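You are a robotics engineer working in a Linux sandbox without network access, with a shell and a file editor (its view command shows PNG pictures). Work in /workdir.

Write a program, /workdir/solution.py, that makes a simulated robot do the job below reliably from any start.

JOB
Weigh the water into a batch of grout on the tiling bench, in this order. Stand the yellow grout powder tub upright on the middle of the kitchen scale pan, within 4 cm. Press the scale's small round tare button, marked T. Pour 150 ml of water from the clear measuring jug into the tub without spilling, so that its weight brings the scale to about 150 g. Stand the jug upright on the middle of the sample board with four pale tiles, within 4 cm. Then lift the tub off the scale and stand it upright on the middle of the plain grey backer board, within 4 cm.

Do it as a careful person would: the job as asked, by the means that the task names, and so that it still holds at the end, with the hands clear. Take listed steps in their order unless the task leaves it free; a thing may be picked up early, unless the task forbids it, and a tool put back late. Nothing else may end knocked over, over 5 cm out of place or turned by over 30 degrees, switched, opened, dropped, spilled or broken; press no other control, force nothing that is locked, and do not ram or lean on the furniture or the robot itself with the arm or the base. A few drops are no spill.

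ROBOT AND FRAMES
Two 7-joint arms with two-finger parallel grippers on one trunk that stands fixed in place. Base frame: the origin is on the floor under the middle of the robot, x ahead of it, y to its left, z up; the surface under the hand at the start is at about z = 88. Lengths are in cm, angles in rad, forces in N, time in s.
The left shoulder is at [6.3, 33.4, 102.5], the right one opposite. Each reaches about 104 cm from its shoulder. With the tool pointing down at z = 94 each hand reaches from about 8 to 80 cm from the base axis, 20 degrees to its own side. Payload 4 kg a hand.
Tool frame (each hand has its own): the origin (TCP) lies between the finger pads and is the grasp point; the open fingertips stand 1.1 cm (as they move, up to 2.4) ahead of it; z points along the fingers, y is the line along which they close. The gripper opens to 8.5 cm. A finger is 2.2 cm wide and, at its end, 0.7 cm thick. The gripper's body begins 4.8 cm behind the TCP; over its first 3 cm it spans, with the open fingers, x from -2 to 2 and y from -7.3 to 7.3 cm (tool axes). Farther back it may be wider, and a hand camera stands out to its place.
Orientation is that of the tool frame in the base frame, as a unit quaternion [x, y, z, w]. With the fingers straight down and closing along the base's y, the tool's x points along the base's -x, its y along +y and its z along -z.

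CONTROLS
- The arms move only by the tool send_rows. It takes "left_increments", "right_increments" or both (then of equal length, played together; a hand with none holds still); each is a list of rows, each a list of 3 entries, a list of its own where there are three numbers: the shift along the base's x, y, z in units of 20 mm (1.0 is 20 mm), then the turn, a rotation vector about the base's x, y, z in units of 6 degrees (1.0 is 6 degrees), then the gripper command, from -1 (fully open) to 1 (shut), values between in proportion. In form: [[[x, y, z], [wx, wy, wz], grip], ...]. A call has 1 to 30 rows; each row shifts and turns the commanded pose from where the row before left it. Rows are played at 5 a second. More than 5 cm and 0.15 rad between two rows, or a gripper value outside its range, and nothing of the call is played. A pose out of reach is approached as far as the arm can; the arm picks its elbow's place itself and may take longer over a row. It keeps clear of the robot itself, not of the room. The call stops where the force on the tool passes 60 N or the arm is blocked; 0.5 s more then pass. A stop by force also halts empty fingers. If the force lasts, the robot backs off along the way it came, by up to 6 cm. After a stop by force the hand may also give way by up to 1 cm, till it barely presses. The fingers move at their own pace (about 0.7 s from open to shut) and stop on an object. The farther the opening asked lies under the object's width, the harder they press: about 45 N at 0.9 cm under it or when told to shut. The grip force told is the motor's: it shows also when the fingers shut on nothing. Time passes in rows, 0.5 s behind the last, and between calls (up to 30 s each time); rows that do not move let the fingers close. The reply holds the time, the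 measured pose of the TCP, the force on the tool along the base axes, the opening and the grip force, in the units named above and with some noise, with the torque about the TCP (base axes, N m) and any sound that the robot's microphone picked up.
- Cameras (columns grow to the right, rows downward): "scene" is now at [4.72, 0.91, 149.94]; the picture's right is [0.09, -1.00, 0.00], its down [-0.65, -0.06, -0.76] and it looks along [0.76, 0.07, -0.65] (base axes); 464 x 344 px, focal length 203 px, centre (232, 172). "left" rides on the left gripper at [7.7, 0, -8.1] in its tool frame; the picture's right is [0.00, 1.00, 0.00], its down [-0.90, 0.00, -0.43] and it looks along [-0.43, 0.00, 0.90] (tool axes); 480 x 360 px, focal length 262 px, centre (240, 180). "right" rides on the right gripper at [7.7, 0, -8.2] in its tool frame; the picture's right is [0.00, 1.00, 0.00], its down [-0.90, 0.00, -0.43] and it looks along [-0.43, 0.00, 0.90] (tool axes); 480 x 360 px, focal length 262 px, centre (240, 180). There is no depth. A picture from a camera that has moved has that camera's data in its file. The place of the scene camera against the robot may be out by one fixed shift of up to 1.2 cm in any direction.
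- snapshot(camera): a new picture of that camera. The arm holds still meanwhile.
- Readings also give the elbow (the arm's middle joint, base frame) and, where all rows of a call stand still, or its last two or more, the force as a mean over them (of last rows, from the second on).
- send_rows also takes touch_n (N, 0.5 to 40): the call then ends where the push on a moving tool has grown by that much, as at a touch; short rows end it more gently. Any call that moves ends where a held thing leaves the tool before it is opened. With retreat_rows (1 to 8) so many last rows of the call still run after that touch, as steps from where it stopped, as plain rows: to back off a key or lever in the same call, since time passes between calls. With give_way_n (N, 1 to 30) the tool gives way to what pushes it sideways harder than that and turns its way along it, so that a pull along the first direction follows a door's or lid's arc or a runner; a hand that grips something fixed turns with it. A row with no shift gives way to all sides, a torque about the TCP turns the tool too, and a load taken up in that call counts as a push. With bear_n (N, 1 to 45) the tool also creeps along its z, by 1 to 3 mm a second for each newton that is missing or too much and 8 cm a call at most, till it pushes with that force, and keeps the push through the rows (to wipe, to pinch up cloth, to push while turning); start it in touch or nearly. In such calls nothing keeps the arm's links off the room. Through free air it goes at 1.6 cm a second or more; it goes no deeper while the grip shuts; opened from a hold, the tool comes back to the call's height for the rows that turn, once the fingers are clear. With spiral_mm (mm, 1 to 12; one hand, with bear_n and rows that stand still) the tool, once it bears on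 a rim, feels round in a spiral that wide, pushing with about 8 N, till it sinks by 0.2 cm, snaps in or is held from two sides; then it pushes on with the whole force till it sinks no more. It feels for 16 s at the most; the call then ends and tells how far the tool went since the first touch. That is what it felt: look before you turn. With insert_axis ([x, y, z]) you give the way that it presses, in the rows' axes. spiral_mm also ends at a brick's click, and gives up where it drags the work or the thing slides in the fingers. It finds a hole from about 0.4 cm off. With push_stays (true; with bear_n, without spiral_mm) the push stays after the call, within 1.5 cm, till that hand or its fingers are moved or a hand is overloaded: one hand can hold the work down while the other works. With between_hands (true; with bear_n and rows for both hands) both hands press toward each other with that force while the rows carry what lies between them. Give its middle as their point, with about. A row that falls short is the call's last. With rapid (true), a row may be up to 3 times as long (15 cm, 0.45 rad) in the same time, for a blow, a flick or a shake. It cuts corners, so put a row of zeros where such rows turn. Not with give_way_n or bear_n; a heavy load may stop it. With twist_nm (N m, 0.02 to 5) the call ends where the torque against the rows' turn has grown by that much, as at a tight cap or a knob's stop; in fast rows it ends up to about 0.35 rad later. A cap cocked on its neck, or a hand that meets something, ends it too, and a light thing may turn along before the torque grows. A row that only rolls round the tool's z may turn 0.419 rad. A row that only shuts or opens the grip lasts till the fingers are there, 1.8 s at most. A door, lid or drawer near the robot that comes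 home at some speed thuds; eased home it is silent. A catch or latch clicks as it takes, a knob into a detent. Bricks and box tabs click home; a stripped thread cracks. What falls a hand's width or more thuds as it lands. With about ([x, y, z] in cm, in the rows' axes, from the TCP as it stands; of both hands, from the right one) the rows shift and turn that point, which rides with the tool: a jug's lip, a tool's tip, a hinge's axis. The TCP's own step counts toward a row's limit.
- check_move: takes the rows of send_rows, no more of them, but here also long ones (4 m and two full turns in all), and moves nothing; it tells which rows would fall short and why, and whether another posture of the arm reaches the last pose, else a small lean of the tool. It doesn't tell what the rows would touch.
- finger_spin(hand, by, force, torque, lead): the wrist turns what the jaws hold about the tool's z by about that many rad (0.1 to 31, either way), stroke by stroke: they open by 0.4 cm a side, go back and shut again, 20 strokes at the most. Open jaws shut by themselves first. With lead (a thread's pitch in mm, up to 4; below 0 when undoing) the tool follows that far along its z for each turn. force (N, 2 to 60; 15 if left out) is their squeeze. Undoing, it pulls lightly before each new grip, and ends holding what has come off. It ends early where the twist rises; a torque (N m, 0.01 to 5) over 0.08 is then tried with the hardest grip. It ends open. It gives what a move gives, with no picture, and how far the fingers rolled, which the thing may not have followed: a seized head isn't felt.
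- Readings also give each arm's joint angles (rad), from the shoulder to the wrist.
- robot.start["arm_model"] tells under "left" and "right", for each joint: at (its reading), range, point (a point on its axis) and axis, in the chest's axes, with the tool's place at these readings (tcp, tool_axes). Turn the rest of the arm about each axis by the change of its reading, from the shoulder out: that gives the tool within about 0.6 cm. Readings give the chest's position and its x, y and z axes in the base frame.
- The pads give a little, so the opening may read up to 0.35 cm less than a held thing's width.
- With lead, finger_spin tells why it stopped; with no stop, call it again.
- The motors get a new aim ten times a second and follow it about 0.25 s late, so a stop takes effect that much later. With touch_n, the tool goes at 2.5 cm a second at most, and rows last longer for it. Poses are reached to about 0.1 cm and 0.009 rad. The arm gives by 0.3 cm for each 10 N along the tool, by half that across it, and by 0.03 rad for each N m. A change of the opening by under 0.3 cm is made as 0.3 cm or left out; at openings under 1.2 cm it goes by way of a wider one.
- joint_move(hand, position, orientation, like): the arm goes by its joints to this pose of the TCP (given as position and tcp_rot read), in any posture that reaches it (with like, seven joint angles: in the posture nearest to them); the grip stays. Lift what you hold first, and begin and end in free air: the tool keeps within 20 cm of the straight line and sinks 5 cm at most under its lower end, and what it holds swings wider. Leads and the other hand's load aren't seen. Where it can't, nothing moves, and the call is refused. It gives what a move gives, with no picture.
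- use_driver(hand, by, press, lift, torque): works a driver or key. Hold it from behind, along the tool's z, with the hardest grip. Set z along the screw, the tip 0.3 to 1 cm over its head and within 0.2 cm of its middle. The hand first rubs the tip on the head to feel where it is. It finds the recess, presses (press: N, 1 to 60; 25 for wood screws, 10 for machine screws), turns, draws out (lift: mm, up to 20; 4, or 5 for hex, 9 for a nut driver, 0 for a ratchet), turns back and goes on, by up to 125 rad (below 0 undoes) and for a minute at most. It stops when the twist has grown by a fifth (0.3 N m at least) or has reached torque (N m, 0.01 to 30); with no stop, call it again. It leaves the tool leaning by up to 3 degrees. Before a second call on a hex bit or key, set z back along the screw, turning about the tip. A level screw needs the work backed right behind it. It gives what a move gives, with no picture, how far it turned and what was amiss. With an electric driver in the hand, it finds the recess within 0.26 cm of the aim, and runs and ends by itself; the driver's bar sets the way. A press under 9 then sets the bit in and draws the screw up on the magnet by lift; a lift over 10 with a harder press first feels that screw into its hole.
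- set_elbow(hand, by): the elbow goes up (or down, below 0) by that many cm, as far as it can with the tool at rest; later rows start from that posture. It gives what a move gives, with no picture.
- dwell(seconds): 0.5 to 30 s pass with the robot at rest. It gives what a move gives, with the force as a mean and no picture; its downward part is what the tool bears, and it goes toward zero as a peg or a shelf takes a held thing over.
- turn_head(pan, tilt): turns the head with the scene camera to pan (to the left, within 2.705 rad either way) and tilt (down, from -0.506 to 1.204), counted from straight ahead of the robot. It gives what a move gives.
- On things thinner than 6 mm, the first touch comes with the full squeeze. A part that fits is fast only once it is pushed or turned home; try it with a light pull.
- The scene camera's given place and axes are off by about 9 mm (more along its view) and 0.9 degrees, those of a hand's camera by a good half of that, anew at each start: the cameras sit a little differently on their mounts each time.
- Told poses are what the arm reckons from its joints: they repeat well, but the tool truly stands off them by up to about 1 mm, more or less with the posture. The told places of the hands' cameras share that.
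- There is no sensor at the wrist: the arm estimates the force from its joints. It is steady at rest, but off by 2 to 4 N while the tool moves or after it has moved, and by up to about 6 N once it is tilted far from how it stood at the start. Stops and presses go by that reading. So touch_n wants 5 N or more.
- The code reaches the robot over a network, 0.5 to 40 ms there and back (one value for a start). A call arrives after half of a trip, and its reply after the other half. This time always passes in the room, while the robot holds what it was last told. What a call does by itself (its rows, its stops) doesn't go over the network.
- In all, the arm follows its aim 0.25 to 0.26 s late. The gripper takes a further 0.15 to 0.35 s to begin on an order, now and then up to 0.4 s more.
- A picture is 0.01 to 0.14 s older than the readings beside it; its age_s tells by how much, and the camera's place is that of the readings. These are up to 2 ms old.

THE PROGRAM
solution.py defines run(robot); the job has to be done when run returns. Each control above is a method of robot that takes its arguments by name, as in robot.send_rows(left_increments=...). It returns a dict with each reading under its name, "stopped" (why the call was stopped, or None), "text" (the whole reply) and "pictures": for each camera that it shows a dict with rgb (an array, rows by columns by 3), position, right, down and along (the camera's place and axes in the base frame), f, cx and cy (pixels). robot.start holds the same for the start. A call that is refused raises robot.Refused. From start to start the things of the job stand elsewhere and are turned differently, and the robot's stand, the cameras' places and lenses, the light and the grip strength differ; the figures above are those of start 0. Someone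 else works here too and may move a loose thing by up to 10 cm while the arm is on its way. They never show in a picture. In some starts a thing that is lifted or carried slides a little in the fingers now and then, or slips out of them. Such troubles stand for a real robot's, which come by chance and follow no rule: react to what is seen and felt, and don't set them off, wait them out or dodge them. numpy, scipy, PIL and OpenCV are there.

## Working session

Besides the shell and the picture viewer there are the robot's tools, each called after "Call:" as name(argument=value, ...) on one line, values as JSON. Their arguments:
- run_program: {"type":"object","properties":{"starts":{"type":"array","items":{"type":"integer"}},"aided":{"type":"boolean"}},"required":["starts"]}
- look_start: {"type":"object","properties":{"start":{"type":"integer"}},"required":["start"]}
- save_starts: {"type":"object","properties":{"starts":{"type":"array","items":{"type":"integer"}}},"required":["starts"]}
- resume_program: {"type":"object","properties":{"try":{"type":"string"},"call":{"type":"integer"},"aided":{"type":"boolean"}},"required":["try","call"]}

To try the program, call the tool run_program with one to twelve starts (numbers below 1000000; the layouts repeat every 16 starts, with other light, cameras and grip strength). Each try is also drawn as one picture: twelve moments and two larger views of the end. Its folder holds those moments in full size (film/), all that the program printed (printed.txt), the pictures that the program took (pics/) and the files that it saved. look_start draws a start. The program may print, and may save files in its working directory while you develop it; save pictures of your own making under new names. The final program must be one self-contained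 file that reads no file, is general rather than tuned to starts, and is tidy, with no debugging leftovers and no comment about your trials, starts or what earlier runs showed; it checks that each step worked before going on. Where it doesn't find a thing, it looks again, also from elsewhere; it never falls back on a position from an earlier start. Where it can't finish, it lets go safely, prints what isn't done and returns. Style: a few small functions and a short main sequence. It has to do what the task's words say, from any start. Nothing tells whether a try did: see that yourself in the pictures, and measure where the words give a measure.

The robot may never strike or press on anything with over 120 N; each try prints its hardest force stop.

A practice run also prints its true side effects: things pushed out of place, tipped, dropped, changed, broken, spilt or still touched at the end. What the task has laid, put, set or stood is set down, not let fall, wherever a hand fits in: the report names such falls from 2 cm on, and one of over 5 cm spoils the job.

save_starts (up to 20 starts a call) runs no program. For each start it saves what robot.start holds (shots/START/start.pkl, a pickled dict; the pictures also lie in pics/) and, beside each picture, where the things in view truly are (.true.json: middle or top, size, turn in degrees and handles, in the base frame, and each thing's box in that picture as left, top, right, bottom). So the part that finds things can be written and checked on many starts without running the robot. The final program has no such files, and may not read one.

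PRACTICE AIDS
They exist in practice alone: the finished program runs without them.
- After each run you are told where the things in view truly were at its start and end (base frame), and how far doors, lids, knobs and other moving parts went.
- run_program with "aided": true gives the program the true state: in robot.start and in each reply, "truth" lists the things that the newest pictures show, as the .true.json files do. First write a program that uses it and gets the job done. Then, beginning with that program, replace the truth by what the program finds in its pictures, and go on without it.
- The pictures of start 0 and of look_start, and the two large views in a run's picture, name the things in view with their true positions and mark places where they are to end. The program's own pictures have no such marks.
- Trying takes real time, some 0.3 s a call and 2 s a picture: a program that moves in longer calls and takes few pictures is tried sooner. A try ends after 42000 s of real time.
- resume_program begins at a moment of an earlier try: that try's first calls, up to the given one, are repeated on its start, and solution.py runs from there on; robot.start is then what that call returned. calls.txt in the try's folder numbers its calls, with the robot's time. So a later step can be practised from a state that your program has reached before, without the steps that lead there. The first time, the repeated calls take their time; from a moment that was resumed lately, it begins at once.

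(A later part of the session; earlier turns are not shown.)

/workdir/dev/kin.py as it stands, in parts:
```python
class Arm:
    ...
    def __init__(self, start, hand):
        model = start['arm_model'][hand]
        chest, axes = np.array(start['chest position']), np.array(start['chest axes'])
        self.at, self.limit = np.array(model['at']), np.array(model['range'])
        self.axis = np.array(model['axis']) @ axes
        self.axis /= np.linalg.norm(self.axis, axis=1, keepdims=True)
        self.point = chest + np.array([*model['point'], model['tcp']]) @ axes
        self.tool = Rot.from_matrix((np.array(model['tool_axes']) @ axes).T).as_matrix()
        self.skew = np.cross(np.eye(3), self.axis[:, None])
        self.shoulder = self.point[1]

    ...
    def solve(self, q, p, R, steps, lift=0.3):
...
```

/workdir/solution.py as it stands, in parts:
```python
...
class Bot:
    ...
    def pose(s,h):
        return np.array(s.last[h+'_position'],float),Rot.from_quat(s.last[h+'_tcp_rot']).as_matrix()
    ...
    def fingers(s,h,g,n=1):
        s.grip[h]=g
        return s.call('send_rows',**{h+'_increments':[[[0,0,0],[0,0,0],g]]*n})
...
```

View /workdir/dev/m.png

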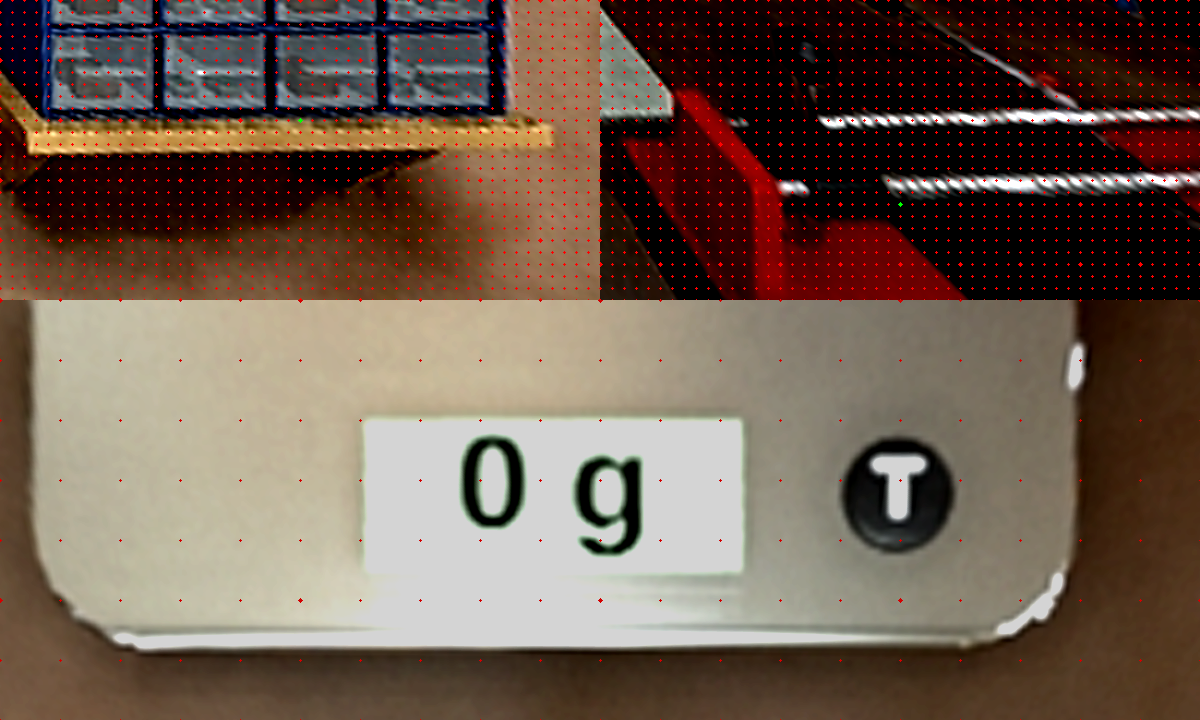

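```bash
cd /workdir
mkdir -p src; cat > build.sh <<'E'
#!/bin/sh
cd /workdir; cat src/*.py "$@" > solution.py; python3 -m py_compile solution.py; rm -rf __pycache__
E
chmod +x build.sh
cat > src/00_head.py <<'E'
"""Weigh 150 g of water into the grout tub. Lengths are in cm, yaw and pitch in degrees."""
from types import SimpleNamespace

import cv2
import numpy as np
from scipy.optimize import minimize
from scipy.spatial.transform import Rotation

BENCH = 88.0
PAN_TOP, BUTTON_TOP, TILES_TOP, BACKER_TOP = 89.8, 90.1, 90.0, 89.2
SHELF_UNDER, SHELF_TOP = 117.3, 119.5
TUB_HEIGHT, TUB_RIM, TUB_FOOT = 12.0, 5.85, 4.6
JUG_HEIGHT, JUG_RIM, JUG_FOOT, JUG_LIP, JUG_BAR = 14.5, 5.7, 4.5, 7.3, 9.4
DISPLAY_AT, BUTTON_AT = (-10.4, 0.2), (-10.4, -5.5)  # from the middle of the pan
WATER = 150
HANDS = {"left": 1, "right": -1}


class Trouble(Exception):
    """A step could not be done."""


def turned(yaw, pitch=0.0):
    """Rotation matrices for a yaw about z after a pitch about y; takes arrays too."""
    angles = np.stack(np.broadcast_arrays(yaw, pitch), -1)
    matrices = Rotation.from_euler("ZY", angles.reshape(-1, 2), degrees=True).as_matrix()
    return matrices.reshape(*angles.shape[:-1], 3, 3)


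def tool_frame(yaw, lean, flipped=False):
    """The tool leaning from straight down toward a yaw, with its camera on top unless flipped."""
    sign = np.where(flipped, -1.0, 1.0)
    return turned(yaw, -np.asarray(lean)) * np.stack([sign, -sign, -np.ones_like(sign)], -1)[..., None, :]


def vector(*parts):
    return np.stack(np.broadcast_arrays(*parts), -1).astype(float)


def rotate(R, v):
    return (R @ np.asarray(v, float)[..., None])[..., 0]


def placed(pose, points, z=0.0):
    """Points given in the axes of a thing at pose (x, y, yaw), in the base frame."""
    points = np.asarray(points, float)
    if points.shape[-1] == 2:
        points = vector(points[..., 0], points[..., 1], 0)
    return points @ turned(pose[2]).T + [pose[0], pose[1], z]


def wrapped(angle, period=360):
    return (angle + period / 2) % period - period / 2


def bearing(v):
    return np.degrees(np.arctan2(v[1], v[0]))


E
cat > src/20_plan.py <<'E'
# ---------------------------------------------------------------- planning

# Balls (x, y, z, radius) that cover the hand, in the tool frame, and what it carries.
HAND_BALLS = np.array([[0, 0, 0.5, 1.7], [0, 2, -3, 2.3], [0, -2, -3, 2.3], [0, 3.8, -7.5, 2.9], [0, -3.8, -7.5, 2.9],
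                       [0, 0, -12, 4.2], [0, 0, -17, 4.7], [0, 0, -22.5, 4.8],
                       [8.3, 0, -9.5, 2.3], [5.5, 2.5, -17, 3], [5.5, -2.5, -17, 3]])
TUB_BALLS = np.array([[0, 0, 5, 5.3], [0, 0, 9.5, 6]])
JUG_BALLS = np.array([[-JUG_LIP, 0, -10, 5], [-JUG_LIP, 0, -3.5, 5.8], [-1.5, 0, -1, 1.7]])
CAMERA_AT, CAMERA_ALONG = np.array([7.7, 0, -8.1]), np.array([-0.428, 0, 0.904])


class Arm:
    """Kinematics of one arm, for many postures at once."""

    def __init__(self, start, hand):
        model = start["arm_model"][hand]
        chest, axes = np.array(start["chest position"]), np.array(start["chest axes"])
        self.side = HANDS[hand]
        self.at, self.limits = np.array(model["at"]), np.array(model["range"]).T
        self.axis = np.array(model["axis"]) @ axes
        self.axis /= np.linalg.norm(self.axis, axis=1, keepdims=True)
        self.point = chest + np.array([*model["point"], model["tcp"]]) @ axes
        self.tool = Rotation.from_matrix((np.array(model["tool_axes"]) @ axes).T).as_matrix()

    def forward(self, q):
        """The points of the joints and the TCP, the joints' axes and the tool's rotation."""
        R = np.broadcast_to(np.eye(3), (len(q), 3, 3))
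        points, axes = [np.broadcast_to(self.point[0], (len(q), 3))], []
        for j, K in enumerate(np.cross(np.eye(3), self.axis[:, None])):
            angle = (q[:, j] - self.at[j])[:, None, None]
            axes.append(R @ self.axis[j])
            R = R @ (np.eye(3) + np.sin(angle) * K + (1 - np.cos(angle)) * (K @ K))
            points.append(points[-1] + R @ (self.point[j + 1] - self.point[j]))
        return np.stack(points, 1), np.stack(axes, 1), R @ self.tool

    def follow(self, q, p, R, steps):
        """Move postures toward tool poses, elbow up; returns them and how far they fall short."""
        for _ in range(steps):
            points, axes, tool = self.forward(q)
            twist = Rotation.from_matrix(R @ tool.transpose(0, 2, 1), assume_valid=True).as_rotvec()
            error = np.hstack([(p - points[:, 7]) / 30, twist])
            size = np.linalg.norm(error, axis=1, keepdims=True)
            J = np.concatenate([np.cross(axes, points[:, 7:] - points[:, :7]) / 30, axes], 2)
            Jt = J.transpose(0, 2, 1)
            rise = np.cross(axes, points[:, 3:4] - points[:, :7])[..., 2] * (np.arange(7) < 3) / 150
            wanted = error / np.maximum(1, size / 0.5) - rotate(Jt, rise)
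            q = q + rise + (J @ np.linalg.solve(Jt @ J + 1e-3 * np.eye(6), wanted[..., None]))[..., 0]
        return q, size[:, 0]

    def posture(self, p, R, other_wrist):
        """Elbow-up postures for tool poses, with either of the wrist's two solutions."""
        reach = p - 28 * R[:, :, 2] - self.point[1]
        q = vector(-self.side * np.arctan2(reach[:, 1], reach[:, 0]), 0.3, 0, 1.6, 0, 0.8, 0)
        q, short = self.follow(q, p, R, 25)
        swap = (q[:, 5] < 0) != other_wrist
        q[swap] = q[swap] * [1, 1, 1, 1, 1, -1, 1] + [0, 0, 0, 0, np.pi, 0, np.pi]
        return wrapped(q, 2 * np.pi), short

    def balls(self, q):
        """Balls that cover the arm and its hand."""
        points, _, R = self.forward(q)
        shoulder, elbow, wrist = points[:, 1], points[:, 3], points[:, 5]
        arm = [(shoulder + (elbow - shoulder) * t, r) for t, r in ((0, 7), (0.33, 5.5), (0.66, 5.5), (1, 7.5))]
        arm += [(elbow + (wrist - elbow) * t, r) for t, r in ((0.35, 5), (0.68, 5), (1, 6.3))]
        arm = np.stack([vector(*centre.T, r) for centre, r in arm], 1)
        return np.concatenate([arm, carried(HAND_BALLS, points[:, 7], R)], 1)

    def slack(self, q):
        """How far postures stay from the ends of the joints and from a stretched elbow."""
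        return np.minimum(np.minimum(q - self.limits[0], self.limits[1] - q).min(-1), q[..., 3] - 0.35)


def carried(balls, p, R):
    centres = p[..., None, :] + balls[:, :3] @ np.swapaxes(R, -1, -2)
    return np.concatenate([centres, np.broadcast_to(balls[:, 3:], (*centres.shape[:-1], 1))], -1)


def block(x, y, z, radius=0.0):
    """An obstacle: a box over the given ranges, widened sideways by a radius."""
    return np.array([np.mean(x), np.mean(y), np.mean(z), np.ptp(x) / 2, np.ptp(y) / 2, np.ptp(z) / 2, radius])


def clearance(balls, blocks, others=()):
    """The least gap of each set of balls to the blocks and to other balls."""
    x, y, z, r = np.moveaxis(balls.astype(np.float32), -1, 0).copy()
    gap = np.full(x.shape, 50, np.float32)
    for cx, cy, cz, hx, hy, hz, radius in np.array(blocks, np.float32).reshape(-1, 7):
        side = np.sqrt(np.maximum(abs(x - cx) - hx, 0) ** 2 + np.maximum(abs(y - cy) - hy, 0) ** 2) - radius
        gap = np.minimum(gap, np.sqrt(np.maximum(side, 0) ** 2 + np.maximum(abs(z - cz) - hz, 0) ** 2))
    for cx, cy, cz, radius in np.array(others, np.float32).reshape(-1, 4):
        gap = np.minimum(gap, np.sqrt((x - cx) ** 2 + (y - cy) ** 2 + (z - cz) ** 2) - radius)
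    return (gap - r).min(-1)


def obstacles(seen, without=None):
    """The room and the things on the bench as blocks."""
    (sx, sy), (cx, cy) = seen["shelf"][:2], seen["cutter"][:2]
    blocks = [block((0, 150), (-150, 150), (0, BENCH)), block(0, 0, (0, 140), 6), block(0, 0, (138, 165), 11),
              block((sx + 17, 150), (-150, 150), (0, 200)),
              block((sx - 2, 150), (-150, sy + 2), (SHELF_UNDER, 200)),
              block((sx + 9, 150), (-150, sy + 2), (109, 200)),
              block((cx - 10, cx + 10), (-150, cy), (0, 91)), block((cx - 6, cx + 6), (-150, cy - 1.5), (0, 102)),
              block((cx - 2, cx + 2), (-150, cy - 10), (0, 109.5), 2), block((cx, cx + 22), (-150, cy - 15), (0, 108))]
    if without != "tub":
        blocks.append(block(*seen["tub"][:2], (0, seen["tub_foot"] + TUB_HEIGHT), 6))
    if without != "jug":
        for along, radius in ((0, 5.8), (5, 2.5), (-8.5, 1.8)):
            blocks.append(block(*placed(seen["jug"], (along, 0))[:2], (0, seen["jug_foot"] + JUG_HEIGHT), radius))
    return blocks


def between(keys, step, turn):
    """Fill in a path of keys (x, y, z, yaw, pitch) along its last axis but one; also gives each one's place in it."""
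    change = np.diff(keys, axis=-2)
    need = np.maximum(np.linalg.norm(change[..., :3], axis=-1) / step, np.linalg.norm(change[..., 3:], axis=-1) / turn)
    counts = np.ceil(need.reshape(-1, need.shape[-1]).max(0) + 1e-6).astype(int)
    legs = np.repeat(np.arange(len(counts)), counts)
    part = np.concatenate([np.arange(1, n + 1) / n for n in counts])
    return keys[..., legs, :] + change[..., legs, :] * part[:, None], legs + part


def tool_poses(keys, offset, frame):
    """Tool poses for keys of a point that rides with the tool; offset and frame give the tool in that point's axes."""
    R = turned(keys[..., 3], keys[..., 4])
    return keys[..., :3] + rotate(R, offset), R @ frame


def rate_paths(bot, hand, way, seen, thing):
    """Rate many ways of one hand by their clearance and the slack left in the joints."""
    arm, count = bot.arms[hand], len(way.keys)
    others = bot.balls(bot.other(hand))
    q, short = arm.posture(*tool_poses(way.keys[:, 0], way.offset, way.frame), way.other_wrist)
    first, slack = q, arm.slack(q)
    swing = bot.joints(hand) + (q - bot.joints(hand))[:, None] * np.linspace(0.2, 1, 7)[:, None]
    gap = clearance(arm.balls(swing.reshape(-1, 7)), obstacles(seen), others).reshape(count, -1).min(1) - 1.5
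    keys, places = between(way.keys, 7, 18)
    p, R = tool_poses(keys, way.offset[:, None], way.frame[:, None])
    blocks, postures, travel = obstacles(seen, thing), [], 0
    for k, place in enumerate(places):
        before = q
        q, error = arm.follow(q, p[:, k], R[:, k], 3)
        postures.append(q)
        travel = travel + abs(q - before).sum(1)
        short, slack = np.maximum(short, error), np.minimum(slack, arm.slack(q))
        gap = np.minimum(gap, clearance(arm.balls(q), blocks, others))
        if any(low <= place <= high for low, high in way.loaded):
            load = carried(way.load, keys[:, k, :3], turned(keys[:, k, 3], keys[:, k, 4]))
            gap = np.minimum(gap, clearance(load, blocks[1:], others))
    safety = np.minimum(np.minimum(gap, slack * 15), (0.03 - short) * 250)
    score = np.minimum(safety, 4) + 0.1 * np.minimum(gap, 8) + np.minimum(slack, 0.5) - 0.04 * travel - way.cost
    return [SimpleNamespace(hand=hand, score=score[i], safety=safety[i], posture=first[i], keys=way.keys[i],
                            offset=way.offset[i], frame=way.frame[i], places=places,
                            postures=np.array([each[i] for each in postures])) for i in range(count)]


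def search(bot, propose, seen, thing=None, hands=HANDS, count=250):
    """Safe plans, best first. propose(hand, dice) makes ways out of rows of numbers from 0 to 1."""
    found = []
    for hand in hands:
        dice = bot.random.random((count, 9))
        for spread in (0.12, 0.05, 0):
            plans = rate_paths(bot, hand, propose(hand, dice.T), seen, thing)
            found += [plan for plan in plans if plan.safety > 0.3]
            best = np.argsort([-plan.score for plan in plans])[:count // 25]
            dice = np.repeat(dice[best], 10, 0)
            dice = np.clip(dice + bot.random.normal(0, spread, dice.shape), 0, 1)
    return sorted(found, key=lambda plan: -plan.score)


def span(die, low, high):
    return low + (high - low) * die


def outward(hand, place):
    """The yaw from a shoulder toward a place."""
    return bearing([place[0] - 6.3, place[1] - 33.4 * HANDS[hand]])


def stack_keys(*keys):
    return np.stack(np.broadcast_arrays(*keys), 1)


def shifted(key, shift):
    return key + np.concatenate([shift, np.zeros((*np.shape(shift)[:-1], 2))], -1)


def halfway(a, b, die_x, die_y):
    return shifted((a + b) / 2, vector(span(die_x, -22, 22), span(die_y, -22, 22), 0))


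def tub_ways(seen, goal, top):
    """Pinch the tub's wall at the side of its rim and carry it low to a goal. The keys are of its foot."""
    def propose(hand, dice):
        lean, side, flipped = span(dice[0], 35, 58), np.where(dice[1] < 0.5, 1, -1), dice[2] < 0.3
        frame = tool_frame(0, lean, flipped)
        offset = vector(-0.4, side * 5.6, TUB_HEIGHT - np.interp(lean, [35, 58], [1.2, 0.4]))
        yaw_from = outward(hand, seen["tub"]) + span(dice[3], -100, 100)
        yaw_to = outward(hand, goal) + span(dice[4], -100, 100)
        pick, put = vector(*seen["tub"][:2], seen["tub_foot"], yaw_from, 0), vector(*goal[:2], top, yaw_to, 0)
        lifted, over = vector(*seen["tub"][:2], 92.5, yaw_from, 0), vector(*goal[:2], top + 1.8, yaw_to, 0)
        back_from, back_to = (rotate(turned(yaw), [-1, 0, 0]) for yaw in (yaw_from, yaw_to))
        keys = stack_keys(shifted(pick, 9 * back_from + [0, 0, 12]), shifted(pick, 2 * back_from + [0, 0, 5]), pick,
                          lifted, halfway(lifted, lifted * [0, 0, 1, 0, 0] + over * [1, 1, 0, 1, 0], *dice[5:7]),
                          over, put, shifted(put, 2 * back_to + [0, 0, 3.5]), shifted(put, 14 * back_to + [0, 0, 5]))
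        keys[:, 4, 3] = (yaw_from + yaw_to) / 2
        detour = np.linalg.norm(np.diff(keys[:, 3:6, :2], axis=1), axis=2).sum(1)
        return SimpleNamespace(keys=keys, offset=offset, frame=frame, other_wrist=dice[7] < 0.5, load=TUB_BALLS,
                               loaded=[(3, 5)], cost=0.02 * detour + 0.3 * flipped)
    return propose


POUR_PATH = np.array([[0, -9, 5.2], [30, -3.5, 5], [45, -2.2, 4.4], [55, -1.8, 3.4], [65, -1.8, 2.9], [100, -1.8, 2.6]])


def pour_key(tub, yaw, pitch):
    """The key of the jug's lip at a pitch; POUR_PATH holds pitch, reach from the tub's axis, height over its rim."""
    ahead, up = (np.interp(pitch, POUR_PATH[:, 0], column) for column in POUR_PATH.T[1:])
    lip = rotate(turned(yaw), vector(ahead, 0, up)) + [tub[0], tub[1], PAN_TOP + TUB_HEIGHT]
    return vector(*np.moveaxis(lip, -1, 0), yaw, pitch)


def standing_key(place, foot, yaw):
    """The key of the jug's lip when the jug stands upright at a place."""
    lip = rotate(turned(yaw), [JUG_LIP, 0, JUG_HEIGHT]) + [place[0], place[1], foot]
    return vector(*np.moveaxis(lip, -1, 0), yaw, 0)


def jug_ways(seen, pouring):
    """Take the handle's upright bar from the side, pour if asked, and go to the tiles. The keys are of the lip."""
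    def propose(hand, dice):
        lean, side = span(dice[0], 55, 72), np.where(dice[1] < 0.5, 90, -90)
        frame = tool_frame(side, lean)
        offset = [-JUG_LIP - JUG_BAR, 0, 9.3 - JUG_HEIGHT] - 0.9 * frame[:, :, 2]
        start = outward(hand, seen["jug"])
        yaw_from = start + wrapped(seen["jug"][2] + side - start) - side
        yaw_pour = outward(hand, seen["tub"]) + span(dice[2], -120, 120) - side
        yaw_to = outward(hand, seen["tiles"]) + span(dice[3], -110, 110) - side
        pick, put = standing_key(seen["jug"], seen["jug_foot"], yaw_from), standing_key(seen["tiles"], TILES_TOP, yaw_to)
        lifted, over = standing_key(seen["jug"], 92.5, yaw_from), standing_key(seen["tiles"], 92.5, yaw_to)
        back_from, back_to = (-rotate(turned(yaw), frame[:, :, 2]) for yaw in (yaw_from, yaw_to))
        if pouring:
            ready = pour_key(seen["tub"], yaw_pour, 0)
            tilts = [pour_key(seen["tub"], yaw_pour, pitch) for pitch in (45, 85, 45)]
            middle = [halfway(lifted, ready, *dice[4:6]), ready, *tilts, ready, halfway(ready, over, *dice[6:8])]
        else:
            middle = [halfway(lifted, over, *dice[4:6])]
        keys = stack_keys(shifted(pick, 12 * back_from + [0, 0, 8]), shifted(pick, 6 * back_from), pick, lifted,
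                          *middle, over, put, shifted(put, 6 * back_to), shifted(put, 10 * back_to + [0, 0, 9]))
        detour = np.linalg.norm(np.diff(keys[:, 3:-3, :2], axis=1), axis=2).sum(1)
        loaded = [(3, 4.7), (9.3, 11)] if pouring else [(3, 5)]
        return SimpleNamespace(keys=keys, offset=offset, frame=frame, other_wrist=dice[8] < 0.5, load=JUG_BALLS,
                               loaded=loaded, cost=0.015 * detour)
    return propose


def button_ways(seen):
    """Come down on the tare button with shut fingers. The keys are of the fingertips' lowest edge."""
    def propose(hand, dice):
        button = placed(seen["scale"], BUTTON_AT, BUTTON_TOP)
        lean, flipped = span(dice[0], 8, 22), dice[1] < 0.5
        yaw = seen["scale"][2] + span(dice[2], -70, 110)
        frame = tool_frame(0, lean, flipped)
        offset = -2.4 * frame[:, :, 2] + rotate(turned(0, -lean), [0.8, 0, 0])
        on, back = vector(*button, yaw, 0), -rotate(turned(yaw), frame[:, :, 2])
        keys = stack_keys(shifted(on, 17 * back), shifted(on, 4 * back), shifted(on, np.array([0, 0, 1.5])))
        return SimpleNamespace(keys=keys, offset=offset, frame=frame, other_wrist=dice[3] < 0.5, loaded=[], cost=0.02 * lean)
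    return propose


def watch_plans(bot, hand, target, blocks, others, count=400):
    """Poses from which a hand's camera has a free view of a point, best first."""
    arm, dice = bot.arms[hand], bot.random.random((7, count))
    yaw, lean, distance = span(dice[0], -130, 130), span(dice[1], 0, 50), span(dice[2], 22, 36)
    sight = tool_frame(yaw, lean)[:, :, 2]
    flipped = dice[3] < 0.3
    R = tool_frame(yaw + span(dice[4], -20, 20), lean + np.where(flipped, -1, 1) * span(dice[5], 5, 25), flipped)
    camera = target - sight * distance[:, None]
    p = camera - R @ CAMERA_AT
    q, short = arm.posture(p, R, dice[6] < 0.5)
    swing = bot.joints(hand) + (q - bot.joints(hand))[:, None] * np.linspace(0.3, 1, 6)[:, None]
    gap = clearance(arm.balls(swing.reshape(-1, 7)), blocks, others).reshape(count, -1).min(1) - 1.5
    t = np.linspace(0.15, 0.9, 8)[:, None]
    ray = np.concatenate([target + (camera - target)[:, None] * t, np.broadcast_to(3.2 * (1 - t), (count, 8, 1))], 2)
    safety = np.minimum.reduce([gap, arm.slack(q) * 15, (0.03 - short) * 250, 3 * clearance(ray, blocks[1:], others)])
    score = np.minimum(safety, 4) - 0.1 * distance / np.sqrt(np.cos(np.radians(lean))) - 0.1 * abs(q - bot.joints(hand)).sum(1)
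    return [SimpleNamespace(hand=hand, score=score[i], safety=safety[i], posture=q[i], p=p[i], R=R[i])
            for i in np.argsort(-score) if safety[i] > 0.3]


def pour_balls(bot, plan):
    """Balls that cover the pouring arm and the jug from upright beside the tub to its steepest."""
    postures = plan.postures[(plan.places >= 5) & (plan.places <= 7)]
    keys = plan.keys[5:8]
    jug = carried(JUG_BALLS, keys[:, :3], turned(keys[:, 3], keys[:, 4]))
    return np.vstack([*bot.arms[plan.hand].balls(postures[::2]), *bot.arms[plan.hand].balls(postures[-1:]), *jug])


E
cat > dev/off.py <<'E'
import sys,json,pickle,time,glob
for f in sorted(glob.glob('src/*.py')): exec(compile(open(f).read(),f,'exec'))
np.set_printoptions(precision=2,suppress=True,linewidth=170)
def true_things(s):
    T={}
    for c in ('scene','left','right'):
        for t in json.load(open(f'shots/{s}/pics/000_{c}.true.json'))['things']: T[t['name']]=t
    return T
CUT={0:(59.6,-48),5:(49.6,-58),8:(49.6,-48),10:(49.6,-58),15:(49.6,-48)}
def true_seen(s):
    T=true_things(s%16); j=T['measuring jug']; a=np.radians(j['yaw'])
    c=T['tile snapper carriage']['centre'][:2] if 'tile snapper carriage' in T else CUT[s%16]
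    return dict(tub=np.array([*T['grout powder tub']['centre'][:2],0]),tub_foot=88.,jug_foot=88.,
      jug=np.array([j['centre'][0]-1.35*np.cos(a),j['centre'][1]-1.35*np.sin(a),wrapped(j['yaw']+180)]),
      scale=np.array([*T['kitchen scale pan']['top'][:2],0]),tiles=np.array([*T['tiled sample board']['centre'][:2],T['tiled sample board']['yaw']]),
      backer=np.array([*T['backer board']['centre'][:2],T['backer board']['yaw']]),cutter=np.array([c[0],c[1]+10,0]),shelf=np.array([c[0]+22.4,c[1]+25.5,0]))
class Fake:
    def __init__(s,st):
        s.arms={h:Arm(st,h) for h in HANDS}; s.random=np.random.default_rng(0)
        s.q={h:s.arms[h].posture(np.array([[36,58*HANDS[h],126.]]),tool_frame(np.array([25.*HANDS[h]]),np.array([25.])),np.array([False]))[0][0] for h in HANDS}
    def joints(s,h): return s.q[h]
    def other(s,h): return 'left' if h=='right' else 'right'
    def balls(s,h): return s.arms[h].balls(s.q[h][None])[0]
E
cat > dev/p1.py <<'E'
exec(open('dev/off.py').read())
def d(pl):
    if not pl: return 'NONE'
    p=pl[0]; return f"{p.hand[0]} saf {p.safety:.1f} lean {np.degrees(np.arccos(-p.frame[2,2])):.0f}{'F' if p.frame[2,0]<0 else ' '}"
for s in map(int,sys.argv[1:]):
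    b=Fake(pickle.load(open(f'shots/{s}/start.pkl','rb'))); seen=true_seen(s); t=time.time()
    if s==0: print(b.q)
    o=[d(search(b,tub_ways(seen,seen['scale'],PAN_TOP),seen,'tub'))]
    seen['tub']=seen['scale'].copy(); seen['tub_foot']=PAN_TOP
    o.append(d(search(b,button_ways(seen),seen,hands=['right'])))
    pl=search(b,jug_ways(seen,True),seen,'jug'); o.append(d(pl))
    if pl:
        w=watch_plans(b,b.other(pl[0].hand),placed(seen['scale'],DISPLAY_AT,PAN_TOP),obstacles(seen,'jug'),pour_balls(b,pl[0]))
        o.append(f"yaws {pl[0].keys[[2,5,-3],3].round()} side {pl[0].frame[1,2]>0} watch "+(f"{w[0].safety:.1f} {w[0].score:.1f}" if w else 'NONE'))
    seen['jug']=seen['tiles'].copy(); seen['jug_foot']=90
    o.append(d(search(b,tub_ways(seen,seen['backer'],BACKER_TOP),seen,'tub')))
    print(s,' | '.join(o),f'{time.time()-t:.0f}s',flush=True)
E
export OMP_NUM_THREADS=1; (python3 dev/p1.py 0 1 2 3 4 5 6 7 > /tmp/a 2>&1 & python3 dev/p1.py 8 9 10 11 12 13 14 15 >/tmp/b 2>&1; wait); cat /tmp/a /tmp/b
```

```text
Traceback (most recent call last):
  File "/workdir/dev/p1.py", line 6, in <module>
    b=Fake(pickle.load(open(f'shots/{s}/start.pkl','rb'))); seen=true_seen(s); t=time.time()
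  File "<string>", line 20, in __init__
  File "src/20_plan.py", line 54, in posture
    q, short = self.follow(q, p, R, 25)
               ~~~~~~~~~~~^^^^^^^^^^^^^
  File "src/20_plan.py", line 40, in follow
    twist = Rotation.from_matrix(R @ tool.transpose(0, 2, 1), assume_valid=True).as_rotvec()
            ~~~~~~~~~~~~~~~~~~~~^^^^^^^^^^^^^^^^^^^^^^^^^^^^^^^^^^^^^^^^^^^^^^^^
  File "scipy/spatial/transform/_rotation.pyx", line 1014, in scipy.spatial.transform._rotation.Rotation.from_matrix
TypeError: from_matrix() got an unexpected keyword argument 'assume_valid'
Traceback (most recent call last):
  File "/workdir/dev/p1.py", line 6, in <module>
    b=Fake(pickle.load(open(f'shots/{s}/start.pkl','rb'))); seen=true_seen(s); t=time.time()
  File "<string>", line 20, in __init__
  File "src/20_plan.py", line 54, in posture
    q, short = self.follow(q, p, R, 25)
               ~~~~~~~~~~~^^^^^^^^^^^^^
  File "src/20_plan.py", line 40, in follow
    twist = Rotation.from_matrix(R @ tool.transpose(0, 2, 1), assume_valid=True).as_rotvec()
            ~~~~~~~~~~~~~~~~~~~~^^^^^^^^^^^^^^^^^^^^^^^^^^^^^^^^^^^^^^^^^^^^^^^^
  File "scipy/spatial/transform/_rotation.pyx", line 1014, in scipy.spatial.transform._rotation.Rotation.from_matrix
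TypeError: from_matrix() got an unexpected keyword argument 'assume_valid'
```

```bash
cd /workdir; sed -i 's/, assume_valid=True//' src/20_plan.py; export OMP_NUM_THREADS=1; (python3 dev/p1.py 0 1 2 3 4 5 6 7 > /tmp/a 2>&1 & python3 dev/p1.py 8 9 10 11 12 13 14 15 >/tmp/b 2>&1; wait); cat /tmp/a /tmp/b
```

```text
{'left': array([-0.91, -0.08, -0.07,  1.34, -0.17,  1.48,  0.38]), 'right': array([-0.91, -0.08, -0.08,  1.34, -0.17,  1.48,  0.38])}
0 l saf 5.7 lean 35  | r saf 3.9 lean 19F | l saf 2.3 lean 66  | yaws [-14.  -7.  23.] side False watch 2.5 -1.8 | r saf 5.0 lean 55F 3s
1 l saf 4.7 lean 49  | r saf 3.9 lean 19F | l saf 1.7 lean 59  | yaws [-217. -153. -166.] side True watch 5.1 1.4 | l saf 4.4 lean 57F 3s
2 l saf 2.8 lean 54  | r saf 2.7 lean 8F | l saf 2.5 lean 63  | yaws [-140. -162. -151.] side True watch 4.1 1.4 | r saf 2.4 lean 51F 3s
3 l saf 2.7 lean 41  | r saf 3.9 lean 18F | l saf 2.1 lean 61  | yaws [ 4. -6. 13.] side False watch 2.2 -2.0 | r saf 3.9 lean 53F 3s
4 l saf 1.8 lean 46  | r saf 3.4 lean 10F | l saf 4.1 lean 64  | yaws [-168. -171. -133.] side True watch 3.9 1.4 | r saf 3.3 lean 45F 3s
5 r saf 4.0 lean 45  | r saf 4.0 lean 20F | NONE | r saf 5.8 lean 56F 3s
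6 l saf 5.4 lean 38  | r saf 3.9 lean 19F | l saf 2.3 lean 60  | yaws [-2. -7. 21.] side False watch 2.6 -1.7 | r saf 5.0 lean 54  3s
7 l saf 5.3 lean 47  | r saf 3.8 lean 16F | l saf 1.8 lean 63  | yaws [-16. -19.  35.] side False watch 3.3 0.1 | r saf 3.9 lean 55F 3s
8 NONE | r saf 3.6 lean 11F | NONE | l saf 4.1 lean 55  3s
9 l saf 3.1 lean 51  | r saf 3.6 lean 12F | NONE | r saf 4.1 lean 56F 3s
10 l saf 4.7 lean 35  | r saf 4.0 lean 20F | l saf 1.5 lean 67  | yaws [-4. -2.  8.] side False watch 0.9 -3.3 | r saf 2.2 lean 46F 3s
11 l saf 3.4 lean 51  | r saf 3.5 lean 11F | r saf 1.0 lean 58  | yaws [ -36. -137.   19.] side True watch NONE | r saf 2.9 lean 55  3s
12 l saf 0.8 lean 38  | r saf 3.9 lean 19F | NONE | l saf 3.6 lean 46  3s
13 l saf 6.0 lean 37  | r saf 3.5 lean 8F | NONE | r saf 4.6 lean 35F 3s
14 l saf 5.9 lean 35  | r saf 3.5 lean 8F | l saf 2.7 lean 65  | yaws [-187. -168. -146.] side True watch 4.1 1.5 | l saf 3.4 lean 57  3s
15 l saf 3.7 lean 37  | r saf 4.0 lean 20F | NONE | l saf 4.2 lean 58  3s
```

```bash
cd /workdir; cat > dev/p2.py <<'E'
exec(open('dev/off.py').read())
def diag(b,propose,seen,thing,hand,N=3000):
    way=propose(hand,b.random.random((N,9)).T); pl=rate_paths(b,hand,way,seen,thing); i=int(np.argmax([p.safety for p in pl])); p=pl[i]; arm=b.arms[hand]
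    bl=obstacles(seen,thing); B=arm.balls(p.postures); 
    G=np.array([clearance(B,[x]) for x in bl]+[clearance(B,[],b.balls(b.other(hand)))]); j,k=np.unravel_index(G.argmin(),G.shape)
    sl=arm.slack(p.postures); ks=sl.argmin()
    print(hand,'n ok',sum(x.safety>.3 for x in pl),f'saf {p.safety:.1f} gap {G.min():.1f} block {j} at {p.places[k]:.1f}; slack {sl.min():.2f} at {p.places[ks]:.1f}',p.postures[ks],'yaws',p.keys[[2,5,-3],3].round(),p.frame[1,2]>0)
for s in (5,8,9,11,12,13,15):
    b=Fake(pickle.load(open(f'shots/{s}/start.pkl','rb'))); seen=true_seen(s); print(s,seen['jug'])
    if s==8:
        for h in HANDS: diag(b,tub_ways(seen,seen['scale'],PAN_TOP),seen,'tub',h)
    seen['tub']=seen['scale'].copy(); seen['tub_foot']=PAN_TOP
    for h in HANDS: diag(b,jug_ways(seen,True),seen,'jug',h)
E
python3 dev/p2.py
```

```text
5 [ 48.28  -9.51 133.  ]
left n ok 0 saf -66.8 gap -7.5 block 0 at 0.5; slack -3.14 at 7.0 [ 0.64  1.09 -0.19  0.5   4.91  1.52 -6.19] yaws [133. -19.  17.] False
right n ok 0 saf -1.0 gap -1.0 block 9 at 9.0; slack 0.20 at 1.0 [-0.38  0.2  -0.22  2.33  1.45 -0.7  -0.75] yaws [133. 151. 203.] False
8 [39.71 -0.03 35.  ]
left n ok 0 saf -0.5 gap 2.3 block 10 at 8.0; slack 0.46 at 4.0 [-0.02  0.89 -0.11  0.81 -0.72  1.3   1.48] yaws [ -55. -102. -102.] False
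right n ok 0 saf -3.8 gap -1.1 block 10 at 4.5; slack 0.13 at 3.0 [ 0.64  1.05 -0.03  0.48  0.68  1.08  2.17] yaws [ -9. -40. -40.] False
left n ok 0 saf -1.5 gap 7.5 block 0 at 0.5; slack -0.10 at 1.0 [ 0.66 -0.04 -0.32  2.63 -0.03 -0.45  0.  ] yaws [ 35. -14.   3.] False
right n ok 0 saf -1.9 gap 0.4 block 10 at 2.0; slack -0.13 at 7.0 [-0.43  0.49 -0.04  1.67 -1.    2.17  0.85] yaws [35. -9. 17.] True
9 [ 46.78 -13.96 -69.  ]
left n ok 0 saf -7.3 gap -7.2 block 1 at 1.0; slack 0.06 at 10.7 [-0.16  0.26 -0.01  2.47  0.98 -0.91 -0.36] yaws [ -69.  -99. -132.] True
right n ok 0 saf 0.0 gap 0.5 block 2 at 4.0; slack 0.00 at 1.0 [ 1.05  0.02 -0.06  2.53 -1.24 -0.64  0.69] yaws [ -69. -169.  -22.] True
11 [ 53.49 -17.69 -36.  ]
left n ok 0 saf -0.0 gap 3.5 block 1 at 4.0; slack 0.01 at 7.0 [ 0.67  1.07 -0.19  0.53  1.77 -1.43 -3.05] yaws [-36.  -8.  -1.] False
right n ok 5 saf 1.0 gap 7.1 block 10 at 1.0; slack 0.07 at 5.3 [ 0.83 -0.13  0.09  2.47 -1.22 -0.45  0.61] yaws [-36. -85.  37.] True
12 [44.33  9.74 33.  ]
left n ok 0 saf -1.4 gap -1.0 block 2 at 12.0; slack -0.09 at 1.0 [ 0.16 -0.12 -0.01  2.62  1.4  -0.66 -0.8 ] yaws [ 33.  -6. 125.] False
right n ok 0 saf -1.0 gap -0.6 block 10 at 2.0; slack -0.07 at 7.0 [-0.15  0.56 -0.    1.55 -1.14  2.11  0.75] yaws [33.  1.  2.] True
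13 [43.31  1.84 98.  ]
left n ok 0 saf -6.3 gap -6.3 block 2 at 2.0; slack -0.02 at 10.3 [-0.72  0.65 -1.96  2.55 -0.09  0.07  0.85] yaws [ 98.  -7. -18.] False
right n ok 0 saf -0.0 gap -0.0 block 9 at 5.0; slack 0.06 at 1.0 [ 1.38  0.14  0.13  2.47 -1.49 -0.86  0.63] yaws [ 98. 147. 142.] False
15 [39.6  13.45 90.  ]
left n ok 0 saf -7.8 gap -7.5 block 1 at 3.8; slack 0.16 at 2.0 [ 1.71  0.58  0.34  2.37 -1.53 -1.05  0.22] yaws [ 90.  80. 148.] False
right n ok 0 saf -7.8 gap -6.8 block 2 at 2.0; slack -0.38 at 4.1 [ 1.05 -0.11  0.89  2.91 -0.39 -0.91  0.21] yaws [ 90.  77. 146.] False
```

```bash
cd /workdir; python3 - <<'E'
s=open('src/20_plan.py').read()
s=s.replace('''def jug_ways(seen, pouring):
    """Take the handle's upright bar from the side, pour if asked, and go to the tiles. The keys are of the lip."""''','''def jug_ways(seen, pouring, any_yaw=False):
    """Take the handle's upright bar from the side, pour if asked, and go to the tiles. The keys are of the lip."""''')
s=s.replace('''        yaw_from = start + wrapped(seen["jug"][2] + side - start) - side
''','''        yaw_from = start - side + (span(dice[9], -90, 90) if any_yaw else wrapped(seen["jug"][2] + side - start))
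''')
s=s.replace("bot.random.random((count, 9))","bot.random.random((count, 10))")
s=s.replace("loaded=[(3, 5)], cost","loaded=[(3.3, 5)], cost")
s=s.replace("loaded = [(3, 4.7), (9.3, 11)] if pouring else [(3, 5)]","loaded = [(3.3, 4.7), (9.3, 11)] if pouring else [(3.3, 5)]")
s=s.replace('''def button_ways(seen):''','''def turn_ways(seen, yaw):
    """Pinch the handle from above and turn the jug where it stands. The keys are of its foot."""
    def propose(hand, dice):
        frame = tool_frame(0, span(dice[0], 0, 20), dice[1] < 0.5)
        turn = wrapped(yaw - seen["jug"][2])
        turn = np.where(dice[2] < 0.7, turn, turn - 360 * np.sign(turn))
        pick, put = (vector(*seen["jug"][:2], seen["jug_foot"], seen["jug"][2] + part * turn, 0) for part in (0, 1))
        up = np.array([0, 0, 1.0])
        keys = stack_keys(shifted(pick, 17 * up), shifted(pick, 8 * up), pick, put, shifted(put, 13 * up))
        return SimpleNamespace(keys=keys, offset=vector(-9.0, 0, np.full(len(turn), 11.3)), frame=frame,
                               other_wrist=dice[3] < 0.3, loaded=[], cost=0.005 * abs(turn))
    return propose


def button_ways(seen):''')
open('src/20_plan.py','w').write(s)
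E
cat > dev/p1.py <<'E'
exec(open('dev/off.py').read())
def d(pl):
    if not pl: return 'NONE'
    p=pl[0]; return f"{p.hand[0]} saf {p.safety:.1f} lean {np.degrees(np.arccos(-p.frame[2,2])):.0f}{'F' if p.frame[2,0]<0 else ' '}"
for s in map(int,sys.argv[1:]):
    b=Fake(pickle.load(open(f'shots/{s}/start.pkl','rb'))); seen=true_seen(s); t=time.time()
    o=[d(search(b,tub_ways(seen,seen['scale'],PAN_TOP),seen,'tub'))]
    seen['tub']=seen['scale'].copy(); seen['tub_foot']=PAN_TOP
    pl=search(b,jug_ways(seen,True,True),seen,'jug'); o.append(d(pl))
    if pl:
        w=watch_plans(b,b.other(pl[0].hand),placed(seen['scale'],DISPLAY_AT,PAN_TOP),obstacles(seen,'jug'),pour_balls(b,pl[0]))
        o.append(f"yaws {pl[0].keys[[2,5,-3],3].round()} side {pl[0].frame[1,2]>0} watch "+(f"{w[0].safety:.1f} {w[0].score:.1f}" if w else 'NONE'))
        o.append('turn '+d(search(b,turn_ways(seen,pl[0].keys[2,3]),seen,'jug')))
    print(s,' | '.join(o),f'{time.time()-t:.0f}s',flush=True)
E
export OMP_NUM_THREADS=1; (python3 dev/p1.py 0 1 2 3 4 5 6 7 > /tmp/a 2>&1 & python3 dev/p1.py 8 9 10 11 12 13 14 15 >/tmp/b 2>&1; wait); cat /tmp/a /tmp/b
```

```text
0 r saf 6.0 lean 58  | l saf 4.0 lean 71  | yaws [-148. -161. -160.] side True watch 4.9 1.3 | turn l saf 1.8 lean 0  2s
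1 l saf 4.8 lean 49  | l saf 3.5 lean 71  | yaws [-161. -170. -146.] side True watch 4.2 1.2 | turn r saf 4.3 lean 0  2s
2 l saf 3.3 lean 46  | NONE 2s
3 l saf 4.9 lean 46  | l saf 3.2 lean 71  | yaws [-180. -166. -158.] side True watch 5.0 1.2 | turn r saf 6.0 lean 1F 2s
4 l saf 5.3 lean 37  | l saf 3.8 lean 69  | yaws [-170. -167. -127.] side True watch 4.6 1.1 | turn l saf 4.1 lean 0  2s
5 r saf 4.8 lean 37  | r saf 1.9 lean 55  | yaws [ -69. -147.   50.] side True watch NONE | turn r saf 3.0 lean 0  2s
6 l saf 6.0 lean 44  | l saf 4.2 lean 72  | yaws [-160. -168. -158.] side True watch 4.8 1.3 | turn r saf 4.1 lean 0  2s
7 l saf 5.7 lean 55  | l saf 2.6 lean 68  | yaws [-175. -163. -135.] side True watch 4.0 1.2 | turn r saf 5.6 lean 0  2s
8 l saf 6.0 lean 43  | l saf 2.5 lean 70  | yaws [-156. -157. -152.] side True watch 4.0 1.1 | turn l saf 4.3 lean 0  2s
9 l saf 3.6 lean 41  | l saf 0.7 lean 56  | yaws [-200. -167. -119.] side True watch 5.4 1.2 | turn r saf 4.3 lean 0  2s
10 l saf 4.5 lean 44  | l saf 3.2 lean 71  | yaws [-142. -169. -144.] side True watch 3.8 1.2 | turn r saf 3.2 lean 0  2s
11 l saf 3.1 lean 57  | r saf 2.4 lean 62  | yaws [ -90. -143.  -26.] side True watch NONE | turn r saf 4.6 lean 0  2s
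12 l saf 4.8 lean 35  | l saf 4.3 lean 69  | yaws [-178. -152. -125.] side True watch 5.4 1.0 | turn l saf 4.7 lean 0  2s
13 l saf 6.0 lean 38  | l saf 1.2 lean 72  | yaws [  1. -29.  17.] side False watch 4.0 0.9 | turn r saf 6.0 lean 17  2s
14 l saf 4.8 lean 50  | l saf 2.3 lean 70  | yaws [-158. -158. -164.] side True watch 5.1 1.1 | turn r saf 2.7 lean 0  2s
15 l saf 6.0 lean 50  | l saf 4.3 lean 69  | yaws [-177. -150. -115.] side True watch 4.1 1.0 | turn l saf 4.8 lean 0  2s
```

```bash
cd /workdir; sed -i 's/q\[..., 3\] - 0.35/q[..., 3] - 0.25/' src/20_plan.py; cat > dev/p3.py <<'E'
exec(open('dev/off.py').read())
for s in map(int,sys.argv[1:]):
    b=Fake(pickle.load(open(f'shots/{s}/start.pkl','rb'))); seen=true_seen(s); seen['tub']=seen['scale'].copy(); seen['tub_foot']=PAN_TOP
    print('start',s,seen['tub'][:2])
    for hand in HANDS:
      for side in (90,-90):
        Y,Le,W=[a.ravel() for a in np.meshgrid(np.arange(-180,180,10.),[50,57,64,72,80],[0,1])]
        frame=tool_frame(side+0*Y,Le); offset=[-JUG_LIP-JUG_BAR,0,9.3-JUG_HEIGHT]-0.9*frame[:,:,2]
        keys=stack_keys(*[pour_key(seen['tub'],Y,p) for p in (0,0,0,0,0,0,45,80)])
        way=SimpleNamespace(keys=keys,offset=offset,frame=frame,other_wrist=W>0,load=JUG_BALLS,loaded=[],cost=0)
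        arm=b.arms[hand]; q,_=arm.posture(*tool_poses(keys[:,0],offset,frame),W>0); old=b.joints; b.joints=lambda h:(q[:,None] if h==hand else old(h))
        import re,inspect
        src=open('src/20_plan.py').read(); f=src[src.index('def rate_paths'):src.index('def search')]
        f=f.replace('swing = bot.joints(hand) + (q - bot.joints(hand))[:, None] * np.linspace(0.2, 1, 7)[:, None]','swing=np.repeat(q[:,None],7,1)').replace(' - 1.5','').replace('rate_paths','rp'); exec(f)
        b.joints=old; pl=rp(b,hand,way,seen,'jug'); S=np.array([p.safety for p in pl]); o=[]
        for y in np.unique(Y):
            i=np.where(Y==y)[0]; i=i[S[i].argmax()]
            if S[i]>1.5:
                w=watch_plans(b,b.other(hand),placed(seen['scale'],DISPLAY_AT,PAN_TOP),obstacles(seen,'jug'),pour_balls(b,pl[i]),1000)
                o.append(f"{y:.0f}/{Le[i]}:{S[i]:.1f}"+(f"w{w[0].safety:.0f}" if w else 'X'))
        print(' ',hand,side,' '.join(o),flush=True)
E
export OMP_NUM_THREADS=1; (python3 dev/p3.py 2 5 0 > /tmp/a 2>&1 & python3 dev/p3.py 11 13 15 >/tmp/b 2>&1; wait); cat /tmp/a /tmp/b
```

```text
start 2 [ 42.4 -39.8]
  left 90 -170/80:2.0w5 -160/80:4.0w5
  left -90 -30/80:2.5w5 -20/72:4.4w3
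  right 90 -170/80:2.0X -160/80:4.0X -150/72:4.9X -140/72:2.6X
  right -90 
start 5 [ 47.4 -37.5]
  left 90 -170/72:2.4w5 -160/80:4.9w6
  left -90 -30/80:1.9w5 -20/72:6.4w4 -10/80:6.5w4 0/57:3.3w1
  right 90 -170/80:2.7X -160/80:4.9X -150/64:5.3X -140/57:2.6X
  right -90 
start 0 [ 57.4 -23. ]
  left 90 -160/80:6.1w5 -150/80:7.2w6 -140/80:6.5w4
  left -90 -10/64:3.8w3 0/64:6.9X 10/50:6.8X 20/57:4.9X
  right 90 -140/80:2.8X -130/57:4.9X -120/57:4.7X -110/57:2.1X
  right -90 
start 11 [ 47.4 -38.7]
  left 90 -170/80:2.7w5 -160/72:3.2w6
  left -90 -30/80:4.9w5 -20/80:7.0w4 -10/80:6.3w4 0/57:3.1w1
  right 90 -170/80:2.7X -160/64:3.7X -150/50:2.9w3 -140/50:1.8X
  right -90 
start 13 [ 42.4 -27.8]
  left 90 -180/72:2.3w5 -170/72:4.5w4 -160/72:6.3w4
  left -90 -30/72:4.4w4 -20/64:5.0w4 -10/57:6.8w4 0/72:3.7w0
  right 90 -170/57:3.8w2 -160/50:6.0w2 -150/57:5.6X -140/57:3.7X -130/57:2.0X -70/50:1.8X
  right -90 
start 15 [ 47.4 -10. ]
  left 90 -180/80:7.3w5 -170/80:7.4w5 -160/72:7.3w6 -150/80:6.7w4 -140/57:7.1w5 -130/64:5.3w5 -120/64:3.4w4
  left -90 -20/72:2.1w4 -10/57:2.5w4 10/57:2.7X 20/64:2.3X
  right 90 -40/50:2.5w1
  right -90 140/57:2.3w5
```

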